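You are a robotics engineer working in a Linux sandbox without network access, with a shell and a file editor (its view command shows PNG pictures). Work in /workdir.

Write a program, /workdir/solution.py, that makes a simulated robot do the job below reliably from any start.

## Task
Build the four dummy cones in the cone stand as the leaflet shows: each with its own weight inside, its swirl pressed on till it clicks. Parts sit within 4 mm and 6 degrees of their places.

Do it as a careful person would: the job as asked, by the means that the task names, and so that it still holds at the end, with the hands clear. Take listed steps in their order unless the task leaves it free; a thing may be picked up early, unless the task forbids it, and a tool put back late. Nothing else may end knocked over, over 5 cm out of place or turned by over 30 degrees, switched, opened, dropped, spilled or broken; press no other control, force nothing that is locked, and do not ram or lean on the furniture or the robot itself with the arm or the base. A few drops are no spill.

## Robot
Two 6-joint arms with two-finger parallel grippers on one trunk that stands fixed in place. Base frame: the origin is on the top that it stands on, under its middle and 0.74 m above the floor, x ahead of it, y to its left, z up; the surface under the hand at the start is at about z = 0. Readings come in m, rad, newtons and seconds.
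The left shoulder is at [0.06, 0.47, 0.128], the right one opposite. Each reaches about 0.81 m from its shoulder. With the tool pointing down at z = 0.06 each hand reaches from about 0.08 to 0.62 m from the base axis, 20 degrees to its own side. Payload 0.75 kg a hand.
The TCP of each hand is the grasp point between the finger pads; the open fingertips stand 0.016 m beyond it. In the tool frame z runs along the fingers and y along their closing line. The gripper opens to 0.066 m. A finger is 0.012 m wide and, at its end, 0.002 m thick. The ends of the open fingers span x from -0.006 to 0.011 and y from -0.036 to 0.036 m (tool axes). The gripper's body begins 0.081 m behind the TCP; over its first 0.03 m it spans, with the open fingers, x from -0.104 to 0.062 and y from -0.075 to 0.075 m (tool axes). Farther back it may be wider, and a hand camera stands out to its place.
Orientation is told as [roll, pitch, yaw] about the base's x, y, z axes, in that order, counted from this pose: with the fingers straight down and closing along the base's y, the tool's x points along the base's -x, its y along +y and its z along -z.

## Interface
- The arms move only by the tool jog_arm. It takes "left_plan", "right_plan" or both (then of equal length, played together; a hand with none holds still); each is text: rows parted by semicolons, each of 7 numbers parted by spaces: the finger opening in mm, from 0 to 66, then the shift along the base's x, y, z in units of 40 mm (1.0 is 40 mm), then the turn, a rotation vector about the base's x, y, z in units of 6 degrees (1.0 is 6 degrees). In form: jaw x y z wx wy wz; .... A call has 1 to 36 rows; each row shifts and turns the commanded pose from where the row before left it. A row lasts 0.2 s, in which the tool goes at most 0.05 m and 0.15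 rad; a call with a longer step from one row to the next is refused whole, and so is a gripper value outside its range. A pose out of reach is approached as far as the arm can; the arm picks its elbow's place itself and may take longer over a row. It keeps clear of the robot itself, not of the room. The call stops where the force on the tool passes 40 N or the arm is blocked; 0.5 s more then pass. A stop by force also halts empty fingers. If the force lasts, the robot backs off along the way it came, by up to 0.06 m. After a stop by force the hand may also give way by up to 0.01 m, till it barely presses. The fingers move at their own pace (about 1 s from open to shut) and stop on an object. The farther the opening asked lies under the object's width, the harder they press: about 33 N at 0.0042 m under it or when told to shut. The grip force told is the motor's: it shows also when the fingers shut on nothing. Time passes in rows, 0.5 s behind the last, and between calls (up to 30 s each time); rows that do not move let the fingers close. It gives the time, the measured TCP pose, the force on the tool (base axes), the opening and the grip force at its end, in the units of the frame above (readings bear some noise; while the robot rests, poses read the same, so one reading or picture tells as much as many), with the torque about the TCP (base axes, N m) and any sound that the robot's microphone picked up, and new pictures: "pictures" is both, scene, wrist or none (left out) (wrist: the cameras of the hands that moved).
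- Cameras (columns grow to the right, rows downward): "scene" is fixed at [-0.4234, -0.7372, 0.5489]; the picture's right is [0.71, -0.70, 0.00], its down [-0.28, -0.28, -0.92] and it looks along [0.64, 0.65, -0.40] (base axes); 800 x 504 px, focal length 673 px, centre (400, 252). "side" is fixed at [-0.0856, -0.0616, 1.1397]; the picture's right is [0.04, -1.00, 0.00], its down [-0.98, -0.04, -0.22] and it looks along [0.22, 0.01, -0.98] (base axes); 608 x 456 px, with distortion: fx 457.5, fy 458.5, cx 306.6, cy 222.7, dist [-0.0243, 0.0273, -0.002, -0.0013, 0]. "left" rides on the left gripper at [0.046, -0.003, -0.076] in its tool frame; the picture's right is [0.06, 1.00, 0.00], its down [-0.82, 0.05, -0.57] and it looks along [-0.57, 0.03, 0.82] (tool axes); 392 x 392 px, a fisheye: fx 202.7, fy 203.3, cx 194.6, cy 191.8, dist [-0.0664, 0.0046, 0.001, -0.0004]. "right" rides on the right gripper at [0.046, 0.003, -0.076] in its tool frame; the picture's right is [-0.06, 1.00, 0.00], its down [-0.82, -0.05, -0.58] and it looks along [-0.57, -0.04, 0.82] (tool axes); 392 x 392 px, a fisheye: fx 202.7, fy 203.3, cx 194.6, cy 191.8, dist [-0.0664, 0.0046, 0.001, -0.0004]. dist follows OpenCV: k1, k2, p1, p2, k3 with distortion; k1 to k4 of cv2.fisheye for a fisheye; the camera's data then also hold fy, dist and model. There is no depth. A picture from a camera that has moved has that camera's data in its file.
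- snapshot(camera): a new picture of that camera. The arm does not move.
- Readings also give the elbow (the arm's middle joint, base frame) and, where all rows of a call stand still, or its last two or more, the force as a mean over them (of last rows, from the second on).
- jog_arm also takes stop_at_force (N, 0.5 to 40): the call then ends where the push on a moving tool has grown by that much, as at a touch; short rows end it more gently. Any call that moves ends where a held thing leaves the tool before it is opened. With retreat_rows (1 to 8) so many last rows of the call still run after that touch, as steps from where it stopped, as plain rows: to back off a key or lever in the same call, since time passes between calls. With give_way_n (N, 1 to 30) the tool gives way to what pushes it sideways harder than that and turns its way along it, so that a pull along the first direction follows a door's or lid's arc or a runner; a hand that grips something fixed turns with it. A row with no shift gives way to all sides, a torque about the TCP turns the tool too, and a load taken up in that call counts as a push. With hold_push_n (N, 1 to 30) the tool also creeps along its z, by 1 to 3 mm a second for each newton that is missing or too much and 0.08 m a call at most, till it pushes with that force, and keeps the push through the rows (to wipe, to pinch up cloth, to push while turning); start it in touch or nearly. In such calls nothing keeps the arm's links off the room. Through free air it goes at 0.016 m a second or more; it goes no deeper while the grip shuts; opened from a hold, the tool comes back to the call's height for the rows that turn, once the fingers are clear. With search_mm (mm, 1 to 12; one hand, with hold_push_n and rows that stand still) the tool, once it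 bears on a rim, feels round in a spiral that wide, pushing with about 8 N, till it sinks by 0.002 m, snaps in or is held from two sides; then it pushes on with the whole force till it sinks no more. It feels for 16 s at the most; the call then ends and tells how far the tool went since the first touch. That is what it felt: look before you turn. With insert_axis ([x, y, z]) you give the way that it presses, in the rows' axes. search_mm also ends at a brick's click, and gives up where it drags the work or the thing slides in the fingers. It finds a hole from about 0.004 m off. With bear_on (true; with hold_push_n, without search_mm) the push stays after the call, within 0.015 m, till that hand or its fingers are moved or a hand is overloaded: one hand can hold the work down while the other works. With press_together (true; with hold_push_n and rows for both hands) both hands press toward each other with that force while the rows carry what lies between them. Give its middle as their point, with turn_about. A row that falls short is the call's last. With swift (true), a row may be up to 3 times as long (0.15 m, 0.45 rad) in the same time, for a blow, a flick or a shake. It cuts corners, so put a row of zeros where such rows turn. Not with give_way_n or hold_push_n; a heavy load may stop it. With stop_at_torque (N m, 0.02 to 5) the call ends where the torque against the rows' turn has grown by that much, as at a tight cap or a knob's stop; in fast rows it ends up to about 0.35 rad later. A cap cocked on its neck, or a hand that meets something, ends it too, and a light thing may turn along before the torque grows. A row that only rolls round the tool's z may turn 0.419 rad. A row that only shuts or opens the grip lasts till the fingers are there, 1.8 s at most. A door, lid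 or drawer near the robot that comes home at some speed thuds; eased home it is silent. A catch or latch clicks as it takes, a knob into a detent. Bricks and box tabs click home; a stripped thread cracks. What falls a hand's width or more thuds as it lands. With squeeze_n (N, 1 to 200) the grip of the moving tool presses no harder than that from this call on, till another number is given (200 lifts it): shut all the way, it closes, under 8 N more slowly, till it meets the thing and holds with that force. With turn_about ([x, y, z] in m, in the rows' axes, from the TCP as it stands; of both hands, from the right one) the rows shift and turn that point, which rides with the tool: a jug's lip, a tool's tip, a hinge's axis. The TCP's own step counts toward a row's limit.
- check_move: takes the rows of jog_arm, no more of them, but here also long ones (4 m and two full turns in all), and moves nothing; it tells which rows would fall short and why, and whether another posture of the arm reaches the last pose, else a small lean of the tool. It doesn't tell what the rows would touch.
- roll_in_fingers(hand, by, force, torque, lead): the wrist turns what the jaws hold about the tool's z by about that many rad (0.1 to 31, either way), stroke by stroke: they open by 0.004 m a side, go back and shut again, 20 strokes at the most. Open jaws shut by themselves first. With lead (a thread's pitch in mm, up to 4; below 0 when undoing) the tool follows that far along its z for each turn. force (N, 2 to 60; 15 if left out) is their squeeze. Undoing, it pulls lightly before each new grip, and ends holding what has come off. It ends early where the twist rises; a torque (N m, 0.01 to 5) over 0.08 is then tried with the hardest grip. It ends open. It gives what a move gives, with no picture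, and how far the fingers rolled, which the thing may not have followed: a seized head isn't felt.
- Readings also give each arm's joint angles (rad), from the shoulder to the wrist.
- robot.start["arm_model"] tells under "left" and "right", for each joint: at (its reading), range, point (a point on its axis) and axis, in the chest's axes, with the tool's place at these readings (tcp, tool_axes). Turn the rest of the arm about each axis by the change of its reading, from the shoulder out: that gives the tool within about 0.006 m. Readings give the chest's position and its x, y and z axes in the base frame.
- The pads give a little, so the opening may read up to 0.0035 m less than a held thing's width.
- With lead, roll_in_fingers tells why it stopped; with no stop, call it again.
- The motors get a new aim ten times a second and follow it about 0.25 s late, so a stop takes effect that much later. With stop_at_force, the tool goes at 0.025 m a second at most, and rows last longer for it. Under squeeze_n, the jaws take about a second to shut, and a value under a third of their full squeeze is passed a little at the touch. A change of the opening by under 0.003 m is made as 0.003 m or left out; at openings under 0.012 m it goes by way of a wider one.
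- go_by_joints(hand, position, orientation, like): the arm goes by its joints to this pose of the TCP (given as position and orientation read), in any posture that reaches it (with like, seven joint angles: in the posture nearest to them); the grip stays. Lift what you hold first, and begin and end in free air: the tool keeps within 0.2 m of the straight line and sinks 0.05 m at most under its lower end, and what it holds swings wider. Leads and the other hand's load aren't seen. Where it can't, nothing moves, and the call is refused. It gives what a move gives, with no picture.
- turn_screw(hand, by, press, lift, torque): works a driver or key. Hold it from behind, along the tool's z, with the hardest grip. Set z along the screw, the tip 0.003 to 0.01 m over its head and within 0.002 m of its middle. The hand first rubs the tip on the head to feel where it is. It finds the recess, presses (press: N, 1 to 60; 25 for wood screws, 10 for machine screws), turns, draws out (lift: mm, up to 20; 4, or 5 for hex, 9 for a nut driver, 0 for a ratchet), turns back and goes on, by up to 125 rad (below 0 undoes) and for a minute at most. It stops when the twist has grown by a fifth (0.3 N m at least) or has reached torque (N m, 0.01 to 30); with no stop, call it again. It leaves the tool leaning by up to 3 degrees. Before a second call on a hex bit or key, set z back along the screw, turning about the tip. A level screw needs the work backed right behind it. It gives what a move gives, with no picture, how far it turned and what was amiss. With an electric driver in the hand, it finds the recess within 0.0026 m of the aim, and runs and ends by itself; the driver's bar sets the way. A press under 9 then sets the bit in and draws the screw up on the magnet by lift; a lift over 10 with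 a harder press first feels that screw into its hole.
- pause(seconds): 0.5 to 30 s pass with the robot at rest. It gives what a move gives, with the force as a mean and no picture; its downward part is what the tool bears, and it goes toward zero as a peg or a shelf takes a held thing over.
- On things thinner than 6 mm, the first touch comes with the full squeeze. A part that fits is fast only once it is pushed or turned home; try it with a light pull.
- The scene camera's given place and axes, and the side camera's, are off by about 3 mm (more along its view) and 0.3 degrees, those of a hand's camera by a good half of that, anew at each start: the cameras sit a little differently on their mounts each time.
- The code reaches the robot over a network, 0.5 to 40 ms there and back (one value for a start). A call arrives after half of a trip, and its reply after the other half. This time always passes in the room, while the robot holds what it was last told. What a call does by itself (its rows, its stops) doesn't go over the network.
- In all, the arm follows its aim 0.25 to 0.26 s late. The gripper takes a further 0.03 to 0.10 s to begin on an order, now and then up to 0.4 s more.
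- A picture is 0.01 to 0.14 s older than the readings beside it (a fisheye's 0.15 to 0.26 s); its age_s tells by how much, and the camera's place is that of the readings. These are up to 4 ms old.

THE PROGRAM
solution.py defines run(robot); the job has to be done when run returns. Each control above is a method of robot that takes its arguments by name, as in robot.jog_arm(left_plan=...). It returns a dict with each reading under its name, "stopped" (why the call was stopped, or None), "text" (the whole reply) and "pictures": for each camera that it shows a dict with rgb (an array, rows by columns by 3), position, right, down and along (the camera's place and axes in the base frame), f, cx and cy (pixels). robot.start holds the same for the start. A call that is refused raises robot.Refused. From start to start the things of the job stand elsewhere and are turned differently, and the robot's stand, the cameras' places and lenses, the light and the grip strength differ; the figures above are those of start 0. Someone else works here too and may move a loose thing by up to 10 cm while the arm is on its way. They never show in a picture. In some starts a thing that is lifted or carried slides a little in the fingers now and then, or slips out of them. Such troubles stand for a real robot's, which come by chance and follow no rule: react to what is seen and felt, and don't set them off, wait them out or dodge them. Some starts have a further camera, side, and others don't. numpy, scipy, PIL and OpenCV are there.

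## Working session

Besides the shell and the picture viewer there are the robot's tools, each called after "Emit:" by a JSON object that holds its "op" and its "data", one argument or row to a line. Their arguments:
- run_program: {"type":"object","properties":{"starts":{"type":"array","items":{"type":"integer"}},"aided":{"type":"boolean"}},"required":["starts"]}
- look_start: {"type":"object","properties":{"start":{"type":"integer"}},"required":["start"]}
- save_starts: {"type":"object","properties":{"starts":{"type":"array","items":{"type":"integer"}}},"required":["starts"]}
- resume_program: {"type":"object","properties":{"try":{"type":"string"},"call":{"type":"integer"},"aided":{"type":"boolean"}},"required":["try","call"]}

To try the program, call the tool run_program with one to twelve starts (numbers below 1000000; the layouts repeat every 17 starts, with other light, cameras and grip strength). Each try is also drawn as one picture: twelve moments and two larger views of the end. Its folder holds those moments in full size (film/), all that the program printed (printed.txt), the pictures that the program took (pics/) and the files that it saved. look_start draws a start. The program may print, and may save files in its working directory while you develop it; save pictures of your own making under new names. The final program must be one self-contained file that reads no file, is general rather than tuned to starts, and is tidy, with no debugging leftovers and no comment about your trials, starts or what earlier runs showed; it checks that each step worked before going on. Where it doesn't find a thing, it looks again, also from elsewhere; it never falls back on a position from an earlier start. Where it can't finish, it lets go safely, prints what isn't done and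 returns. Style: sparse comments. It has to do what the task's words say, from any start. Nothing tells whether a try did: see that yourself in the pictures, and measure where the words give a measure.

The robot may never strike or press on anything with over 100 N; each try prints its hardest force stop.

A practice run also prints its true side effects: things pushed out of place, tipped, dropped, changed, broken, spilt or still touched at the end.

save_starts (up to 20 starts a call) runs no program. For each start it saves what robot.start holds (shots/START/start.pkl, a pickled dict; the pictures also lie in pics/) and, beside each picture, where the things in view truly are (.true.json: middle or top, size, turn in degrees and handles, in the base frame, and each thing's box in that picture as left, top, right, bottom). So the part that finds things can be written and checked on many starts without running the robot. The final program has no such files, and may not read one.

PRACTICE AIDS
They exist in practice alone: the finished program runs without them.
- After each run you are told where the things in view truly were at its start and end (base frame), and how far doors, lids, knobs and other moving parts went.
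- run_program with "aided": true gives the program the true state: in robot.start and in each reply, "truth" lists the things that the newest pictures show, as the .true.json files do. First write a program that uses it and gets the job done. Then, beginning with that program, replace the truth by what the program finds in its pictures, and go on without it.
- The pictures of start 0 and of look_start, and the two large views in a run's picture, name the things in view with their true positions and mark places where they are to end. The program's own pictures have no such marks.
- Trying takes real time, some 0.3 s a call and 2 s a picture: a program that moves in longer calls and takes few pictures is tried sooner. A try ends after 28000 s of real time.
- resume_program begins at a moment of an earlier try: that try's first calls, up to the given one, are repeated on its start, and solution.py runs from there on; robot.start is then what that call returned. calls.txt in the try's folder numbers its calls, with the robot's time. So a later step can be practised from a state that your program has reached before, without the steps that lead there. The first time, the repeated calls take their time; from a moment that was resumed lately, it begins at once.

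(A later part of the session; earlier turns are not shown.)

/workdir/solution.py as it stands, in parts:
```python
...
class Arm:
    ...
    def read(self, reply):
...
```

```bash
cd /workdir && cp -r src src_v3 && bash dev/build.sh final && python3 -c "import ast,sys;ast.parse(open('solution.py').read())" && grep -n "_note\|DEV\|truth" solution.py; python3 -m pyflakes solution.py 2>&1 | head; cat src/a_geometry.py src/b_picture.py
```

```text
python3.13: No module named pyflakes
"""Builds the four dummy cones in their stand: cones, then weights, then swirls."""
from collections import Counter, namedtuple
from itertools import product

import cv2
import numpy as np
from scipy.optimize import linear_sum_assignment

# The leaflet's build, from the stand's 30 g end to its 160 g end.
WEIGHTS = ("black", "blue", "brass", "steel")
SWIRLS = ("cream", "pink", "green", "brown")

# Parts are bodies of revolution: rows of (radius, height) in metres.
PROFILES = {
    "cone": np.array([[.0161, .001], [.0198, .046], [.0268, .0538], [.0273, .075]]),
    "weight": np.array([[.0088, .0005], [.0088, .0792]]),
    "brass": np.array([[.0088, .0005], [.0088, .02], [.0055, .0205], [.0055, .0595],
                       [.0088, .06], [.0088, .0792]]),
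    "swirl": np.array([[.0215, 0], [.0225, .0076], [.0266, .0077], [.027, .022],
                       [.0243, .034], [.0174, .047], [.001, .07]]),
}
CONE_HEIGHT, MOUTH_RADIUS = .076, .0233
STAND_TOP, HOLE_RADIUS, STAND_TO_WALL = .0405, .0194, .385
HOLES = (.12, .04, -.04, -.12)
RACK_TOP, RACK_FLOOR = .0187, .004
POCKETS = (.09, .03, -.03, -.09)
LEAFLET_HALF, LEAFLET_SLOPE = .21, np.array([.15, 0, .263])
BENCH = np.array([[-.14, -.66], [.72, .66]])
MAST_FOOT, MAST_AXIS = (.02, 0, 0), (-.305, 0, .952)

# Hue range in degrees and strength range of the log chroma, with the bench as grey.
COLOURS = {
    "cone": (45, 67, .27, 9), "brass": (67, 88, .40, 9), "blue": (-155, -105, .25, 9),
    "cream": (56, 88, .125, .30), "pink": (-40, 6, .20, 9), "green": (95, 135, .20, 9),
    "brown": (12, 45, .16, 9),
}
# Typical redness and yellowness of the parts, in the units of Picture.tone.
TINTS = {"cone": (0, 58, 97), "cream": (0, 16, 41), "pink": (0, 74, 23), "green": (0, -22, 44),
         "brown": (0, 28, 27)}
UP = np.array([0., 0., 1.])


class Setback(Exception):
    """A step did not work out and may be tried again."""


def unit(v):
    return v / (np.linalg.norm(v, axis=-1, keepdims=True) + 1e-12)


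def rotation(vector):
    return cv2.Rodrigues(np.array(vector, float))[0]


def pose(position=(0, 0, 0), turn=(0, 0, 0)):
    T = np.eye(4)
    T[:3, :3], T[:3, 3] = rotation(turn), position
    return T


def flat_pose(x, y, yaw):
    return pose((x, y, 0), UP * yaw)


def inverse(T):
    return np.linalg.inv(T)


def carried(T, points):
    return np.asarray(points) @ T[:3, :3].T + T[:3, 3]


def nudged(T, twist, pivot=None):
    """T shifted by twist[:3] and turned by twist[3:] about the pivot, in base axes."""
    pivot = T[:3, 3] if pivot is None else pivot
    move = pose(turn=twist[3:])
    move[:3, 3] = pivot + twist[:3] - move[:3, :3] @ pivot
    return move @ T


def twist_between(A, B):
    return np.r_[B[:3, 3] - A[:3, 3], cv2.Rodrigues(B[:3, :3] @ A[:3, :3].T)[0].ravel()]


def raised(T, height):
    return pose(UP * height) @ T


def lean(T):
    return np.arccos(np.clip(T[2, 2], -1, 1))


def apart(A, B):
    return np.linalg.norm(A[:2, 3] - B[:2, 3])


def on_bench(points, margin=0.):
    return ((points[..., :2] > BENCH[0] + margin) & (points[..., :2] < BENCH[1] - margin)).all(-1)


# Edge models are arrays of rows (point, tangent) that run anticlockwise seen from above.
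def circle(centre, radius, count):
    angle = (np.arange(count) + .5) * 2 * np.pi / count
    out = np.stack([np.cos(angle), np.sin(angle), 0 * angle], 1)
    return np.hstack([np.array(centre) + radius * out, out[:, [1, 0, 2]] * (-1, 1, 1)])


def line(a, b, count, margin=0.):
    a, b = np.array(a, float), np.array(b, float)
    share = margin + (1 - 2 * margin) * (np.arange(count) + .5) / count
    return np.hstack([a + share[:, None] * (b - a), np.tile(unit(b - a), (count, 1))])


def rectangle(x0, x1, y0, y1, z, counts, margin=0.):
    corners = [(x0, y0, z), (x1, y0, z), (x1, y1, z), (x0, y1, z)]
    return np.vstack([line(corners[i], corners[(i + 1) % 4], counts[i % 2], margin)
                      for i in range(4)])


def carried_edges(T, edges):
    return np.hstack([carried(T, edges[:, :3]), edges[:, 3:] @ T[:3, :3].T])


def box_distance(points, low, high):
    beyond = np.maximum(np.array(low) - points, points - np.array(high))
    return np.linalg.norm(np.maximum(beyond, 0), axis=-1) + np.minimum(beyond.max(-1), 0)


def rays_hit(profile, eye, rays, limit=99., grow=0.):
    """Which rays, given in the body's frame, meet it within limit times their length."""
    r0, r1 = profile[:-1, :1] + grow, profile[1:, :1] + grow
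    z0, z1 = profile[:-1, 1:], profile[1:, 1:]
    dz = np.where(abs(rays[:, 2]) < 1e-9, 1e-9, rays[:, 2])
    ta, tb = (z0 - eye[2]) / dz, (z1 - eye[2]) / dz
    near, far = np.maximum(np.minimum(ta, tb), 0), np.minimum(np.maximum(ta, tb), limit)
    slope = (r1 - r0) / (z1 - z0)
    radius, spread = r0 + slope * (eye[2] - z0), slope * dz
    a = rays[:, 0] ** 2 + rays[:, 1] ** 2 - spread ** 2
    b = rays[:, :2] @ eye[:2] - radius * spread
    c = eye[:2] @ eye[:2] - radius ** 2
    inside = False
    for t in near, far, np.clip(-b / np.maximum(a, 1e-12), near, far):
        inside = inside | ((a * t + 2 * b) * t + c < 0)
    return (inside & (near < far)).any(0)


SWATCHES = [np.array([-.0423, y + .0229, STAND_TOP]) for y in HOLES]
STAND_EDGES = np.vstack(
    [rectangle(-.0554, .0346, -.166, .166, STAND_TOP, (8, 30)),
     line((-.0311, -.155, STAND_TOP), (-.0311, .155, STAND_TOP), 20)]
    + [circle((0, y, STAND_TOP), HOLE_RADIUS, 20) for y in HOLES]
    + [rectangle(x - .0067, x + .0067, y - .0067, y + .0067, z, (3, 3), .15)
       for x, y, z in SWATCHES])
RACK_EDGES = rectangle(-.0182, .0182, -.1079, .1079, RACK_TOP, (5, 20), .05)


def finger_section(opening, z):
    """Corners of both fingers' cross-sections at a height of the tool frame."""
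    back = min(.0174 - z, .06)
    xs = (-.0012 - .171 * back, .009 + .2 * back)
    ys = (opening / 2, opening / 2 + .0025 + .48 * back)
    return np.array([[(x, side * y, z) for x in xs for y in ys] for side in (1, -1)])


def finger_edges(opening):
    y = opening / 2
    edges = np.vstack([line((-.0124, y, -.048), (-.0012, y, .0174), 16, .04),
                       line((-.0012, y, .0174), (.0085, y, .0174), 8, .15),
                       line((.0095, y, .016), (.022, y, -.024), 14, .08)])
    return np.vstack([edges, edges * (1, -1, 1, -1, 1, -1)])


class Part:
    """A cone, weight or swirl; its pose has the origin at its foot and z along its axis.

    Its place is "bench" (standing), "rack", "stand", "hand" or "astray" (anywhere else).
    """

    def __init__(self, name, T, place="bench"):
        self.name, self.pose, self.place = name, T, place
        self.kind = "weight" if name in WEIGHTS else "swirl" if name in SWIRLS else "cone"
        self.profile = PROFILES.get(name, PROFILES[self.kind])
        self.radius, self.height = self.profile.max(0)
        self.slot, self.home = None, False
        self.doubt, self.seen_in = 1., None
        self.failed_grips = []

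    @property
    def middle(self):
        return carried(self.pose, UP * self.height / 2)

    @property
    def upright(self):
        return lean(self.pose) < .15

    @property
    def frame(self):
        return pose(self.pose[:3, 3]) if self.upright else self.pose

    @property
    def gap(self):
        """How far its lowest point is above the bench."""
        return self.pose[2, 3] - self.resting(lean(self.pose))[2, 3]

    @property
    def axis(self):
        return carried(self.pose, np.outer(np.linspace(0, self.height, 9), UP))

    def resting(self, slant):
        """The pose in which it leans by slant and just touches the bench near the origin."""
        sine, cosine = np.sin(slant), np.cos(slant)
        lowest = min(0, (self.profile @ (-abs(sine), cosine)).min())
        return pose((-sine * self.height / 2, 0, -lowest), (0, slant, 0))

    def covers(self, eye, rays, limit=99., grow=0.):
        R = self.pose[:3, :3]
        return rays_hit(self.profile, (eye - self.pose[:3, 3]) @ R, rays @ R, limit, grow)

    def distance(self, points):
        local = (points - self.pose[:3, 3]) @ self.pose[:3, :3]
        z = local[..., 2]
        radial = np.hypot(local[..., 0], local[..., 1]) - np.interp(z, *self.profile.T[::-1])
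        axial = np.maximum(-z, z - self.height)
        return (np.hypot(np.maximum(radial, 0), np.maximum(axial, 0))
                + np.minimum(np.maximum(radial, axial), 0))

    def edges(self, eye):
        """The edges seen from the eye, and which of them belong to the outline."""
        eye = carried(inverse(self.pose), eye)
        count = 20 if self.kind == "weight" else 40
        pieces = [circle(UP * z, r, count) for r, z in self.profile if r > .003]
        bearing, distance = np.arctan2(eye[1], eye[0]), np.hypot(*eye[:2]) + 1e-9
        for (r0, z0), (r1, z1) in zip(self.profile[:-1], self.profile[1:]):
            cosine = (r0 + (r1 - r0) / (z1 - z0) * (eye[2] - z0)) / distance
            if abs(cosine) < .98 and z1 - z0 > .005:
                for angle in bearing + np.arccos(cosine) * np.array([1, -1]):
                    out = np.array([np.cos(angle), np.sin(angle), 0])
                    pieces.append(line(out * r0 + UP * z0, out * r1 + UP * z1,
                                       int(3 + (z1 - z0) / .008)))
        edges = np.vstack(pieces)
        edges = edges[~rays_hit(self.profile, eye, edges[:, :3] - eye, grow=-1e-4)]
        outline = len(edges)
        if eye[2] > self.height + .01 and self.kind == "cone":
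            edges = np.vstack([edges, circle(UP * .0753, MOUTH_RADIUS, count)])
        if eye[2] > self.height + .01 and self.kind == "weight":
            top = circle(UP * self.height, self.radius - .0004, count)
            edges = np.vstack([edges, top[top[:, :2] @ eye[:2] > 0]])
        return carried_edges(self.pose, edges), np.arange(len(edges)) < outline


SWEEP_CELL = .004
SWEEP_X, SWEEP_Y = (np.arange(low, high, SWEEP_CELL) for low, high in BENCH.T)
SWEEP_YAW = np.radians(np.arange(-30, 31, 2))


def peaks(scores, count):
    """The best (x, y, yaw) of a sweep."""
    scores, best = scores.copy(), []
    for _ in range(count):
        k, i, j = np.unravel_index(scores.argmax(), scores.shape)
        best.append(np.array([SWEEP_X[i], SWEEP_Y[j], SWEEP_YAW[k]]))
        scores[:, max(i - 3, 0):i + 4, max(j - 3, 0):j + 4] = 0
    return best


class Picture:
    """A camera picture with its pose, its colour classes and an edge finder."""

    lens_rays = {}

    def __init__(self, data):
        self.rgb = np.asarray(data["rgb"], np.float32)
        self.size = self.rgb.shape[:2]
        self.focal = np.array([data["f"], data.get("fy", data["f"])])
        self.fisheye = data.get("model") == "fisheye"
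        self.centre = np.array([data["cx"], data["cy"]]) + .3
        self.dist = np.r_[data.get("dist", ()), np.zeros(5)][:5]
        u, _, v = np.linalg.svd(np.array([data["right"], data["down"], data["along"]]).T)
        self.pose = pose(data["position"])
        self.pose[:3, :3] = u @ v
        lens = (self.size, *self.focal, *self.centre, *self.dist)
        if lens not in self.lens_rays:
            self.lens_rays[lens] = self.unproject()
        self.rays = self.lens_rays[lens]
        self.clear, self.changed = np.zeros(self.size, np.uint8), np.zeros(self.size, bool)
        if self.fisheye:
            cv2.circle(self.clear, tuple(map(int, self.centre)), int(.98 * self.focal[0]), 1, -1)
        else:
            self.clear[:] = 1

    @property
    def eye(self):
        return self.pose[:3, 3]

    def unproject(self):
        rows, columns = np.indices(self.size)
        pixels = np.stack([columns, rows], -1)
        guess = (pixels - self.centre) / self.focal
        for _ in range(6):
            if self.fisheye:
                angle = np.linalg.norm(guess, axis=-1, keepdims=True)
                rays = np.concatenate([unit(guess) * np.sin(angle), np.cos(angle)], -1)
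            else:
                rays = unit(np.concatenate([guess, np.ones((*self.size, 1))], -1))
            guess = guess + (pixels - self.through_lens(rays)) / self.focal
        return rays

    def through_lens(self, local):
        k = self.dist
        if self.fisheye:
            angle = np.arctan2(np.hypot(local[..., :1], local[..., 1:2]), local[..., 2:])
            bent = angle * np.polyval([k[3], k[2], k[1], k[0], 1], np.minimum(angle, 1.6) ** 2)
            return unit(local[..., :2]) * bent * self.focal + self.centre
        flat = np.clip(local[..., :2] / np.maximum(local[..., 2:], 1e-6), -2, 2)
        r2 = (flat ** 2).sum(-1, keepdims=True)
        skew = k[[3, 2]]
        gain = np.polyval([k[4], k[1], k[0], 1], r2) + 2 * (flat * skew).sum(-1, keepdims=True)
        return (flat * gain + r2 * skew) * self.focal + self.centre

    def project(self, points):
        return self.through_lens((points - self.eye) @ self.pose[:3, :3])

    def rays_at(self, rows, columns):
        return self.rays[rows, columns] @ self.pose[:3, :3].T

    def at_height(self, rays, z):
        return self.eye + rays * (z - self.eye[2]) / np.minimum(rays[..., 2:], -1e-3)

    @staticmethod
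    def sample(image, pixels):
        pixels = np.atleast_2d(pixels).astype(np.float32)
        grid = pixels if pixels.ndim == 3 else pixels[None]
        values = cv2.remap(image, grid, None, cv2.INTER_LINEAR)
        return values if pixels.ndim == 3 else values[0]

    def hide_gripper(self, tool, opening):
        sections = np.array([self.project(carried(tool, finger_section(opening, z)))
                             for z in np.linspace(.0174, -.07, 9)])
        covered = np.zeros(self.size, np.uint8)
        for lower, upper in zip(sections[:-1], sections[1:]):
            for corners in np.concatenate([lower, upper], 1):
                cv2.fillConvexPoly(covered, cv2.convexHull(corners.round().astype(np.int32)), 1)
        covered[self.rays @ (self.pose[:3, :3].T @ tool[:3, :3] @ (.26, 0, 1)) < 0] = 1
        self.clear[cv2.dilate(covered, np.ones((3, 3))) > 0] = 0

    def balance(self):
        """Takes the bench for grey and works out tones and hues from that."""
        soft = cv2.GaussianBlur(self.rgb, (0, 0), .8) + 8
        ground = self.at_height(self.rays[::4, ::4] @ self.pose[:3, :3].T, 0)[..., :2]
        bench = ((ground > BENCH[0] + .1) & (ground < BENCH[1] - .2)).all(-1)
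        samples = soft[::4, ::4]
        plain = ((self.clear[::4, ::4] > 0) & (samples.max(-1) < 1.3 * samples.min(-1))
                 & (samples.mean(-1) > 70))
        pool = next(samples[m] for m in (bench & plain, plain, plain | True) if m.sum() > 100)
        grey = np.median(pool / pool.mean(1, keepdims=True), 0) * np.median(pool.mean(1))
        r, g, b = np.moveaxis(self.rgb * (140 / grey), -1, 0)
        self.tone = np.stack([(r + g + b) / 3, 1.5 * (r - g), 1.5 * ((r + g) / 2 - b)], -1)
        r, g, b = np.moveaxis(np.log(soft / grey), -1, 0)
        self.light = (r + g + b) / 3
        self.hue, self.chroma = np.degrees(np.arctan2(g - b, r - g)), np.hypot(g - b, r - g)

    def compare(self, earlier):
        """Marks where the brightness has changed since an earlier picture of this camera."""
        change = self.light - earlier.light
        self.changed = abs(change - np.median(change)) > .1

    def coloured(self, name):
        if name == "black":
            return (self.chroma < .16) & (self.light < -.6)
        if name == "steel":
            return (self.chroma < .125) & (self.light >= -.6)
        hue0, hue1, low, high = COLOURS[name]
        return (self.hue > hue0) & (self.hue <= hue1) & (self.chroma > low) & (self.chroma < high)

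    def trace(self, edges):
        """Pixels and unit normals of model edges."""
        pixels = self.project(edges[:, :3])
        along = unit(self.project(edges[:, :3] + 1e-4 * edges[:, 3:]) - pixels)
        return pixels, along[:, ::-1] * (-1, 1)

    def slopes(self, points, normals):
        """How many pixels a metre along each base axis moves the points along their normals."""
        shifted = self.project(points[:, None] + 1e-5 * np.eye(3))
        return ((shifted - self.project(points)[:, None]) * normals[:, None]).sum(-1) / 1e-5

    def find_edges(self, pixels, normals, reach, change=None):
        """The best edge within reach along each normal and its weight.

        Where change is not zero, the tone has to change that way along the normal.
        """
        steps = np.arange(-np.ceil(reach) - 1, np.ceil(reach) + 1.1, .5)
        track = pixels[:, None] + steps[:, None] * normals[:, None]
        aside = .7 * normals[:, None, ::-1] * (1, -1)
        tones = sum(self.sample(self.tone, track + k * aside) for k in (-1, 0, 1)) / 3
        gradient = tones[:, 2:] - tones[:, :-2]
        strength = np.linalg.norm(gradient, axis=2)
        before, here, after = strength[:, :-2], strength[:, 1:-1], strength[:, 2:]
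        clear = self.sample(self.clear, track) > 0
        peak = (here >= before) & (here > after) & (here > 4) & clear[:, :-4] & clear[:, 4:]
        if change is not None:
            peak &= (gradient[:, 1:-1] * change[:, None]).sum(-1) >= change.any(1)[:, None]
        steps = steps[2:-2]
        score = peak * np.sqrt(here) * np.exp(-.5 * (steps / reach) ** 2)
        best = np.arange(len(pixels)), score.argmax(1)
        a, b, c = before[best], here[best], after[best]
        offset = steps[best[1]] + .25 * (a - c) / np.minimum(a - 2 * b + c, -1e-6)
        weight = peak[best] * np.minimum(b / 20, 1)
        return pixels + np.where(peak[best], offset, 0)[:, None] * normals, weight

    def sweep(self, contrasts):
        """Scores all flat poses for a pattern of (image, point, fainter point, weight)."""
        grid = np.stack(np.meshgrid(SWEEP_X, SWEEP_Y, [0.], indexing="ij"), -1)[:, :, 0]
        pad, maps = int(.3 / SWEEP_CELL), {}

        def shifted(image, point):
            key = id(image), round(point[2], 4)
            if key not in maps:
                pixels = self.project(grid + UP * point[2])
                view = np.where(self.sample(self.clear, pixels), self.sample(image, pixels), np.nan)
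                maps[key] = np.pad(view, pad, constant_values=np.nan)
            i, j = np.round(point[:2] / SWEEP_CELL).astype(int) + pad
            return maps[key][i:i + len(SWEEP_X), j:j + len(SWEEP_Y)]

        scores = np.zeros((len(SWEEP_YAW), *grid.shape[:2]), np.float32)
        for score, yaw in zip(scores, SWEEP_YAW):
            R = rotation(UP * yaw)
            for image, strong, faint, weight in contrasts:
                step = np.clip(shifted(image, R @ strong) - shifted(image, R @ faint), -1, 1)
                score += weight * np.where(np.isnan(step), 0, step)
        return scores / sum(contrast[3] for contrast in contrasts)

    def stand_guesses(self):
        blue, gold = (cv2.blur(self.coloured(name).astype(np.float32), (5, 5))
                      for name in ("blue", "brass"))
        light = cv2.blur(self.light, (3, 3)) / .3
        contrasts = []
        for aside in np.array([(.017, 0, 0), (-.017, 0, 0), (0, .017, 0), (0, -.017, 0)]):
            contrasts += [(blue, SWATCHES[1], SWATCHES[1] + aside, 2),
                          (gold, SWATCHES[2], SWATCHES[2] + aside, 2),
                          (light, SWATCHES[0] + .7 * aside, SWATCHES[0], 1)]
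            contrasts += [(light, 1.6 * aside + (0, y, STAND_TOP),
                           .6 * aside + (0, y, STAND_TOP), .5) for y in HOLES]
        return peaks(self.sweep(contrasts), 3)

    def rack_scores(self):
        marked = ((self.coloured("blue") | self.coloured("brass"))
                  + .3 * self.coloured("black")).astype(np.float32)
        light = self.light / .15
        contrasts = []
        for side in 1, -1:
            contrasts += [(marked, (0, y, z), (side * .025, y + side * .025, z), 3)
                          for y in POCKETS for z in (.03, .08)]
            contrasts += [(light, (side * .013, y, RACK_TOP), (side * .025, y, RACK_TOP), 1)
                          for y in np.linspace(-.1, .1, 9)]
            contrasts += [(light, (side * .014, y, RACK_TOP), (side * .016, y * 1.12, RACK_TOP), 1)
                          for y in (.103, -.103)]
        return self.sweep(contrasts)

    def leaflet_scores(self):
        paper = np.minimum(self.light, .3) / .2 + np.clip(self.tone[..., 2], -15, 15) / 15
        contrasts = [(paper, (.006, y, 0), (-.008, y, 0), 1) for y in np.linspace(-.2, .2, 15)]
        for side in 1, -1:
            for share in .05, .15, .3, .45, .6:
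                rim = share * LEAFLET_SLOPE + (0, side * LEAFLET_HALF, 0)
                contrasts.append((paper, rim - (0, side * .004, 0), rim + (0, side * .01, 0), 1))
        for y in .135, 0, -.135:
            drawing = .22 * LEAFLET_SLOPE + (0, y, 0)
            contrasts.append((paper, drawing - .17 * LEAFLET_SLOPE, drawing, 1))
        return self.sweep(contrasts)

    def around(self, point, radius, count=1500):
        """Rows, columns and rays of about count pixels that look near a point."""
        towards = (point - self.eye) @ self.pose[:3, :3]
        angle = np.arctan(radius / np.linalg.norm(towards))
        step = max(1, int(angle * self.focal[0] * np.sqrt(np.pi / count) + .5))
        rows, columns = np.nonzero(self.rays[::step, ::step] @ unit(towards) > np.cos(angle))
        rows, columns = rows * step, columns * step
        return rows, columns, self.rays_at(rows, columns)

    def detail(self):
        return cv2.GaussianBlur(self.light, (0, 0), .7) - cv2.GaussianBlur(self.light, (0, 0), 2.5)

    def texture(self, part):
        """Pixels well inside the part's outline, and the fine detail that they show."""
        rows, columns, rays = self.around(part.middle, .06, 6000)
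        inside = part.covers(self.eye, rays, grow=-.003)
        inside &= cv2.erode(self.clear, np.ones((11, 11)))[rows, columns] > 0
        pixels = rows[inside], columns[inside]
        return pixels, self.detail()[pixels]

    def likeness(self, pixels, detail):
        _note('like', round(float(np.corrcoef(self.detail()[pixels], detail)[0, 1]), 2))  # DEV
        return np.corrcoef(self.detail()[pixels], detail)[0, 1] if len(detail) > 50 else 0.

    def align(self, edges, spread, reaches, dark=None):
        """Shifts the camera till the edges match; dark holds a point on each one's dark side."""
        points, start, change = edges[:, :3], self.eye.copy(), None
        for reach in reaches:
            pixels, normals = self.trace(edges)
            if dark is not None:
                outward = np.sign(((pixels - self.project(dark)) * normals).sum(1))
                change = np.outer(outward, (.1, 0, 0))
            found, strength = self.find_edges(pixels, normals, reach, change)
            error, J = ((found - pixels) * normals).sum(1), -self.slopes(points, normals)
            step = np.zeros(3)
            for _ in range(5):
                weight = strength / (1 + ((error - J @ step) * 3 / reach) ** 2)
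                step = np.linalg.solve(J.T @ (J * weight[:, None]) + np.eye(3) / spread ** 2,
                                       J.T @ (weight * error) - (self.eye - start) / spread ** 2)
            self.pose = pose(step) @ self.pose
        return np.mean((strength > 0) & (abs(error - J @ step) < 1))


def gathered(part, views):
    """The votes within the part's silhouettes; views are rows of (eye, rays, votes)."""
    return sum(votes[part.covers(eye, rays)].sum() for eye, rays, votes in views)


def climb(part, views, moves, scales=(4, 2, 1)):
    """Moves the part by the given twists till its silhouettes gather the most votes."""
    best = gathered(part, views)
    for scale in scales:
        for move in [*moves, *-moves] * 2:
            for _ in range(8):
                before = part.pose
                part.pose = nudged(before, scale * move, part.middle)
                score = gathered(part, views)
                if score <= best:
                    part.pose = before
                    break
                best = score
    return best
```

```bash
cd /workdir && cat src/c_arm.py src/dd_hunt.py; cat dev/harness.py
```

```text
FINGERS_DOWN = np.diag([-1., 1., -1., 1.])
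WIDE_OPEN = .066
# Per joint: how far it trails its aim when it moves (rad), and how stiff it is (N m / rad).
SLACK = np.array([.0015, .007, .004, .0007, .003, .0015])
SLACK_PER_METRE = np.array([0, .027, 0, 0, 0, 0])
STIFFNESS = np.array([150., 450., 450., 40., 100., 40.])
# Prior spread of an arm's errors: joint zeros, sag, base, flange, and the rest at one posture.
ARM_SPREAD = np.r_[.015, .02, .02, .035, .035, .035, .02, .02,
                   [.002] * 3, [.003] * 3, [.001] * 3, [.004] * 3, [.0005] * 3, [.002] * 3]


class Arm:
    """One arm: its readings, its calibration and its moves, which are given as true poses."""

    def __init__(self, robot, side):
        self.robot, self.side = robot, side
        model = robot.start["arm_model"][side]
        points = np.array(model["point"] + [model["tcp"]]) + robot.start["chest position"]
        self.shoulder = points[1]
        self.outward = np.sign(self.shoulder[1])
        self.upper, self.fore, self.hand = np.linalg.norm(np.diff(points[[1, 3, 5, 7]], axis=0),
                                                          axis=1)
        self.errors = np.zeros(len(ARM_SPREAD))
        self.calibrated = False
        self.mount, self.mount_match = None, -1.
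        self.lead = np.zeros(6)
        self.load = np.zeros(6)
        self.jaw = WIDE_OPEN
        self.held = self.hold = self.texture = None
        self.parked = self.clicked = False
        self.read(robot.start)
        self.aim = self.reading

    def read(self, reply):
        self.reply = reply
        roll, pitch, yaw = reply[self.side + "_orientation"]
        self.reading = (pose(reply[self.side + "_position"], UP * yaw) @ pose(turn=(0, pitch, 0))
                        @ pose(turn=(roll, 0, 0)) @ FINGERS_DOWN)
        self.opening = reply[self.side + "_grip_width"]
        self.force = np.array(reply[self.side + "_wrist_force"])
        self.clicked |= any(sound in str(reply.get("heard")) for sound in ("snap", "click"))
        if self.held:
            self.held.pose = self.tool @ self.hold

    @property
    def tool(self):
        return self.true_pose(self.reading)

    def off(self, T):
        return np.linalg.norm(self.tool[:3, 3] - T[:3, 3])

    def wrist(self, T):
        return T[..., :3, 3] - self.hand * T[..., :3, 2]

    def stretch(self, T):
        return np.linalg.norm(self.wrist(T) - self.shoulder, axis=-1)

    def bearing(self, point):
        return np.arctan2(point[..., 1] - self.shoulder[1], point[..., 0] - self.shoulder[0])

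    def across(self, T):
        return unit(np.cross(UP, self.wrist(T) - self.shoulder))

    def forearm(self, T):
        out = unit(self.wrist(T) - self.shoulder)
        length = np.clip(self.stretch(T), .05, self.upper + self.fore - .002)[..., None]
        cosine = (self.fore ** 2 - self.upper ** 2 + length ** 2) / (2 * length * self.fore)
        return out * cosine - np.cross(out, self.across(T)) * np.sqrt(1 - cosine ** 2)

    def bend(self, T):
        """The fingers' direction along the forearm, and square to it on the lower side."""
        forearm, fingers = self.forearm(T), T[..., :3, 2]
        return (fingers * forearm).sum(-1), (fingers * np.cross(self.across(T), forearm)).sum(-1)

    def roll(self, T):
        """The angle of the last joint."""
        hinge = np.cross(self.forearm(T), T[..., :3, 2])
        return np.arctan2((hinge * T[..., :3, 0]).sum(-1), (hinge * T[..., :3, 1]).sum(-1))

    def polar(self, T):
        """A tool pose as bearing, radius, height, two leans and the roll."""
        bearing = self.bearing(T[:3, 3])
        R = rotation(-UP * bearing) @ (T @ FINGERS_DOWN)[:3, :3]
        swing = unit(np.cross(UP, R[:, 2])) * lean(R)
        spun = rotation(-swing) @ R
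        return np.r_[bearing, np.linalg.norm(T[:2, 3] - self.shoulder[:2]), T[2, 3], swing[:2],
                     np.arctan2(spun[1, 0], spun[0, 0])]

    def from_polar(self, values):
        bearing, radius, height, sideways, outward, roll = values
        return (pose(self.shoulder * (1, 1, 0), UP * bearing)
                @ pose((radius, 0, height), (sideways, outward, 0))
                @ pose(turn=UP * roll) @ FINGERS_DOWN)

    def within_reach(self, T):
        """The pose with the fingers leaning outward or inward as far as is needed to reach it."""
        across = np.cross(unit((T[:3, 3] - self.shoulder) * (1, 1, 0)), UP)
        for _ in range(80):
            along, below = self.bend(T)
            outward = self.stretch(T) > REACH + .002 or along < -.53
            if not outward and below > .15:
                break
            T = nudged(T, np.r_[0, 0, 0, across * (.01 if outward else -.01)])
        return T

    def joints(self, T):
        """The six joints' axes and a point on each, for a tool pose."""
        wrist, across, forearm, fingers = self.wrist(T), self.across(T), self.forearm(T), T[:3, 2]
        elbow = wrist - self.fore * forearm
        return (np.array([UP, across, across, forearm, unit(np.cross(forearm, fingers)), fingers]),
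                np.array([self.shoulder, self.shoulder, elbow, wrist, wrist, wrist]))

    def jacobian(self, T):
        axes, points = self.joints(T)
        return np.hstack([np.cross(axes, T[:3, 3] - points), axes]).T

    def true_pose(self, reading, errors=None, joints=None):
        errors = self.errors if errors is None else errors
        axes, points = joints or self.joints(reading)
        offsets = errors[:6].copy()
        offsets[1:3] += errors[6:8] * np.linalg.norm((points[3] - points[1:3])[:, :2], axis=1)
        T = reading @ pose(errors[14:17], errors[17:20])
        for axis, point, offset in zip(axes[::-1], points[::-1], offsets[::-1]):
            T = nudged(T, np.concatenate([(0, 0, 0), axis * offset]), point)
        return nudged(nudged(T, errors[8:14], self.shoulder), errors[20:26])

    def reading_for(self, T):
        reading = T
        for _ in range(3):
            reading = nudged(reading, twist_between(self.true_pose(reading), T))
        return reading

    def plan_text(self, twists):
        rows = [np.r_[self.jaw * 1000, t[:3] / .04, np.degrees(t[3:]) / 6] for t in twists]
        return {self.side + "_plan": ";".join(" ".join("%.5f" % v for v in row) for row in rows)}

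    def jog(self, twists, picture=False, **options):
        rows = []
        for twist in twists:
            count = int(max(np.linalg.norm(twist[:3]) / .049, np.linalg.norm(twist[3:]) / .147)) + 1
            rows += [twist / count] * count
        rows += [np.zeros(6)] * (2 if picture else 0)
        while rows:
            batch, rows = rows[:36], rows[36:]
            if picture and not rows:
                options["pictures"] = "wrist"
            self.read(self.robot.jog_arm(**self.plan_text(batch), **options))
            if self.reply["stopped"] or "out of reach" in self.reply["text"]:
                self.aim, self.lead, self.load = self.reading, np.zeros(6), np.zeros(6)
                return False
        return True

    def move(self, path, touching=False, push=0., **options):
        """Follows true poses, leading each joint by its slack and by the give under a push.

        The move also makes up for the error at its start, but in touch not for that in height.
        """
        last = raised(self.reading, touching * (self.aim[2, 3] - self.reading[2, 3]))
        twists = []
        for T in path:
            aim = self.reading_for(T)
            twist, J = twist_between(last, aim), self.jacobian(aim)
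            slack, load = SLACK + SLACK_PER_METRE * self.polar(aim)[1], J[2] * -push / STIFFNESS
            turns = np.linalg.solve(J, twist) + load - self.load
            lead = np.clip(self.lead + slack * (turns / .0018) ** 3, -slack, slack)
            twists.append(twist + J @ (lead - self.lead + load - self.load))
            last, self.lead, self.load = aim, lead, load
        self.aim = last
        return self.jog(twists, **options)

    def straight(self, target, step=.02, touching=False):
        start = self.true_pose(self.aim if touching else self.reading)
        twist = twist_between(start, target)
        count = int(max(np.linalg.norm(twist[:3]) / step, np.linalg.norm(twist[3:]) / .08)) + 1
        return [nudged(start, twist * (i + 1) / count) for i in range(count)]

    def go(self, target, step=.02, touching=False, **options):
        return self.move(self.straight(target, step, touching), touching, **options)

    def settle(self, target, tolerance=.001, tip=0., tries=10):
        """Corrects the pose till the point tip metres below the tool is within tolerance."""
        for attempt in range(tries + 1):
            error = twist_between(self.tool, target)
            off = error[:3] + np.cross(error[3:], -UP * tip)
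            _note('settle', attempt, off * 1e3, np.degrees(error[3:]))  # DEV
            if (np.linalg.norm(off * (1, 1, .6)) < tolerance * (1 + attempt / 8)
                    and np.linalg.norm(error[3:5]) < .015):
                return
            if attempt == tries or self.force[2] > 13 or np.linalg.norm(self.force) > 22:
                break
            if not self.go(target):
                raise Setback("the %s arm was stopped" % self.side)
        if np.linalg.norm(off) > .004:
            raise Setback("the %s arm does not get to its place" % self.side)

    def lift(self, height, **options):
        steps = np.linspace(0, height, int(height / .008) + 2)[1:]
        return self.move([self.within_reach(raised(self.tool, h)) for h in steps], **options)

    def grips(self):
        return bool(self.held) and self.opening > 1.3 * self.held.radius

    def set_jaw(self, opening, **options):
        self.jaw = min(opening, WIDE_OPEN)
        return self.jog([np.zeros(6)] * 2, **options)

    def picture(self):
        """The hand camera's picture for the latest readings, posed as calibrated so far."""
        pictures = self.reply.get("pictures") or {}
        if self.side not in pictures:
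            pictures = self.robot.snapshot(camera=self.side)["pictures"]
        self.reply = {**self.reply, "pictures": None}
        picture = Picture(pictures[self.side])
        picture.balance()
        if not self.calibrated and self.opening > .06:
            picture.pose = inverse(self.reading) @ picture.pose
            edges = finger_edges(self.opening)
            inside = edges[:, :3] * (0, 1, 0) + (.004, 0, -.01)
            match = picture.align(edges, .003, (14, 8, 4, 2, 2), inside)
            if match > self.mount_match:
                self.mount, self.mount_match = picture.pose, match
        picture.pose = self.tool @ self.mount
        picture.hide_gripper(self.tool, self.opening)
        return picture


class Hunt:
    """Gathers from many pictures where a lost part lies, and how."""

    HEIGHTS = (.009, .022, .036, .05, .066, .085, .1, .118)

    def __init__(self, world, name, last_seen):
        self.world, self.name = world, name
        xs = np.arange(-.5, STAND_TO_WALL, .006) + world.fixture("stand")[0, 3]
        z, x, y = np.meshgrid(self.HEIGHTS, xs, np.arange(*BENCH[:, 1], .006), indexing="ij")
        self.points = np.stack([x, y, z], -1).reshape(-1, y.shape[-1], 3)
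        free = (world.distance(self.points) > .002) & on_bench(self.points * (0, 1, 0), .04)
        if name in ("black", "steel", "blue"):
            free &= world.robot_distance(self.points) > .02 + .5 * self.points[..., 2]
        self.votes = np.where(free, -2 * self.points[..., 2], -99)
        self.remoteness = 0 if last_seen is None else np.linalg.norm(self.points - last_seen, axis=-1)
        self.evidence = {}

    def steel_mask(self, picture, rays):
        """Steel mirrors the grey around it: it shows as a change, or as streaks on the bench."""
        if picture.fisheye:
            shade = np.clip(picture.light * 100 + 128, 0, 255).astype(np.uint8)
            odd = cv2.absdiff(shade, cv2.medianBlur(shade, 41)) > 13
            track = [picture.at_height(rays[odd], z) for z in (0, .018, .04, .08)]
            odd[odd] = self.world.fixture_distance(np.array(track)).min(0) > .004
        else:
            odd = picture.changed.copy()
            for pocket in self.world.pockets():
                odd[odd] = ~Part("steel", pocket).covers(picture.eye, rays[odd], grow=.004)
        odd = (odd & (picture.chroma < .2) & (picture.light > -.8)).astype(np.uint8)
        return cv2.morphologyEx(odd, cv2.MORPH_CLOSE, np.ones((7, 7) if picture.fisheye else (3, 3)))

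    def weigh(self, picture):
        """Per pixel: 1 where it may show the part, -1 where it plainly does not, else 0."""
        world, rays = self.world, picture.rays @ picture.pose[:3, :3].T
        steel = self.name == "steel"
        mask = self.steel_mask(picture, rays) > 0 if steel else picture.coloured(self.name)
        bare = (picture.light > -.6) & (picture.chroma < .11) & ~mask
        if self.name == "cone":
            mask = world.colour_mask(picture, "cone") > 0
        rays = rays[mask]
        known = np.zeros(len(rays), bool)
        for part in world.parts:
            if part.name == self.name or self.name not in ("blue", "green", "pink"):
                known |= part.covers(picture.eye, rays, grow=.004)
        marks = list(carried(world.fixture("stand"), SWATCHES))
        if self.name == "black":
            marks += [carried(pocket, UP * (RACK_TOP - RACK_FLOOR)) for pocket in world.pockets()]
        for mark in marks:
            known |= np.linalg.norm(picture.at_height(rays, mark[2]) - mark, axis=1) < .012
        mask[mask] = ~known
        mask = cv2.morphologyEx(mask.astype(np.uint8), cv2.MORPH_OPEN, np.ones((3, 3)))
        return ((mask - bare * (.3 if steel else 1.)) * picture.clear).astype(np.float32)

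    def add(self, picture):
        evidence = self.evidence[picture] = self.weigh(picture)
        votes = picture.sample(cv2.blur(evidence, (5, 5)), picture.project(self.points))
        hits, size = tuple(np.argwhere(votes > 0)[:30000].T), .025 if self.name in WEIGHTS else .055
        if len(hits[0]):
            ring = circle((0, 0, 0), size, 8)[:, :3] @ picture.pose[:3, :3].T
            around = picture.sample(evidence, picture.project(self.points[hits][:, None] + ring))
            votes[hits] *= np.clip(2 - 4 * (around > 0).mean(1), 0, 1)  # too large for the part
        self.votes += votes * ~self.world.under_stand(picture.eye, self.points)

    def lead(self):
        """The likeliest place, if there is any."""
        rank = (self.votes > .7) * self.votes / (.15 + self.remoteness)
        best = np.unravel_index(rank.argmax(), rank.shape)
        _note('lead', self.name, self.points[best] * 1e3, self.votes[best])  # DEV
        return self.points[best] if rank[best] > 0 else None

    def examine(self, pictures, point):
        """Takes in new pictures; if they are close views of a point, they may give the part."""
        for picture in pictures:
            self.add(picture)
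        if point is None:
            return None
        part = pictures and self.in_a_seat(pictures)
        for _ in range(3):
            lead = self.lead()
            if part or lead is None or np.linalg.norm((lead - point)[:2]) > .08:
                break
            part = pictures and self.locate(lead, pictures)
            self.votes[np.linalg.norm(self.points - lead, axis=-1) < .03] -= 3
        return part

    def in_a_seat(self, pictures):
        """The part, if it has dropped into a hole of the stand or back into the rack."""
        world, part = self.world, Part(self.name, pose())
        seats = [(world.seat(part.kind, slot), "stand", slot) for slot in range(4)]
        if part.kind == "weight":
            seats += [(pocket, "rack", None) for pocket in world.pockets()]
        for seat, part.place, part.slot in seats:
            if all(p.kind != part.kind or apart(p.pose, seat) > .015 for p in world.parts):
                part.pose = seat
                share, count = world.fit(pictures, part, np.diag([.001] * 3 + [.01] * 3),
                                         reaches=(3, 2, 2))
                error, part.pose = twist_between(seat, part.pose), seat
                _note('seat', part.place, part.slot, round(share, 2), count, error[:3] * 1e3, round(world.filled(pictures, part), 2))  # DEV
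                if (share > .58 and count > 40 and np.linalg.norm(error[:3]) < .004
                        and world.filled(pictures, part) > .4):
                    return part

    def locate(self, point, pictures):
        """The part, if these hand pictures show it near the point."""
        part, views = Part(self.name, pose(), "astray"), []
        for picture, evidence in self.evidence.items():
            if picture in pictures or not picture.fisheye:
                rows, columns, rays = picture.around(point, .085, 3000)
                votes = evidence[rows, columns]
                there = picture.at_height(rays, point[2])
                keep = (votes != 0) & ~self.world.under_stand(picture.eye, there) | (votes > 0)
                views.append((picture.eye, rays[keep], votes[keep] / max(len(rays), 1500)))
        moves, starts = np.diag([.002] * 3 + [.05] * 3), []
        for slant, yaw in [(0, 0), (np.pi, 0), *product((1., 1.7), np.arange(6) * np.pi / 3)]:
            part.pose = pose(point, UP * yaw) @ pose(turn=(0, slant, 0)) @ pose(-UP * part.height / 2)
            starts.append((climb(part, views, moves, (5, 2)), part.pose))
        fits = []
        for _, part.pose in sorted(starts, key=lambda start: -start[0])[:5]:
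            climb(part, views, moves, (2, 1, .5))
            share, count = self.world.fit(pictures, part, np.diag([.004] * 3 + [.1] * 3))
            fits.append((share * gathered(part, views), share, count, part.pose))
        score, share, count, part.pose = max(fits, key=lambda fit: fit[0])
        area = gathered(part, [(eye, rays, abs(votes)) for eye, rays, votes in views])
        if part.kind == "weight" and lean(part.pose) > np.pi / 2:
            part.pose = part.pose @ pose(UP * part.height, (np.pi, 0, 0))
        _note('locate', self.name, part.middle * 1e3, 'lean', round(np.degrees(lean(part.pose))), 'share %.2f n %d fill %.2f gap %.1f' % (share, count, score / max(share * area, 1e-9), part.gap * 1e3))  # DEV
        borne = min(abs(part.gap), abs(self.world.distance(part.axis).min()) - part.radius) < .008
        if share < .6 or count < 40 or score <= .4 * share * area or not borne:
            return None
        if part.upright and part.gap < .004 and part.kind != "weight":
            part.pose, part.place, part.doubt = pose(part.middle * (1, 1, 0)), "bench", .004
        return part


import pickle as _pickle, time as _time, traceback as _tb
class _Rec:
    def __init__(s, robot):
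        s._r = robot; s.start = robot.start; s.Refused = robot.Refused; s.log = [('start', {}, robot.start, 0)]; s.t = _time.process_time()
    def __getattr__(s, name):
        def call(**kw):
            dt = _time.process_time() - s.t
            try:
                r = getattr(s._r, name)(**kw)
            except s.Refused as e:
                s.log.append((name, kw, 'REFUSED ' + str(e), dt)); raise
            finally:
                s.t = _time.process_time()
            s.log.append((name, kw, r, dt)); return r
        return call
_run = run
def run(robot):
    global _note
    r = _Rec(robot); f = open('notes.txt', 'w')
    def _note(*a): print(len(r.log) - 1, *a, file=f)
    np.set_printoptions(suppress=True, linewidth=220, precision=1)
    try:
        _run(r)
    except Exception:
        _tb.print_exc(file=f); print(_tb.format_exc()[-150:])
    finally:
        import shutil, inspect
        try: shutil.copy(inspect.getfile(_run), 'sol.py')
        except Exception as e: print(e)
        f.close(); _pickle.dump(r.log, open('log.pkl', 'wb'))
def _note(*a): pass
def fmt(m): return {k: (round(float(v[0]), 2), int(v[1])) for k, v in m.items()}
```

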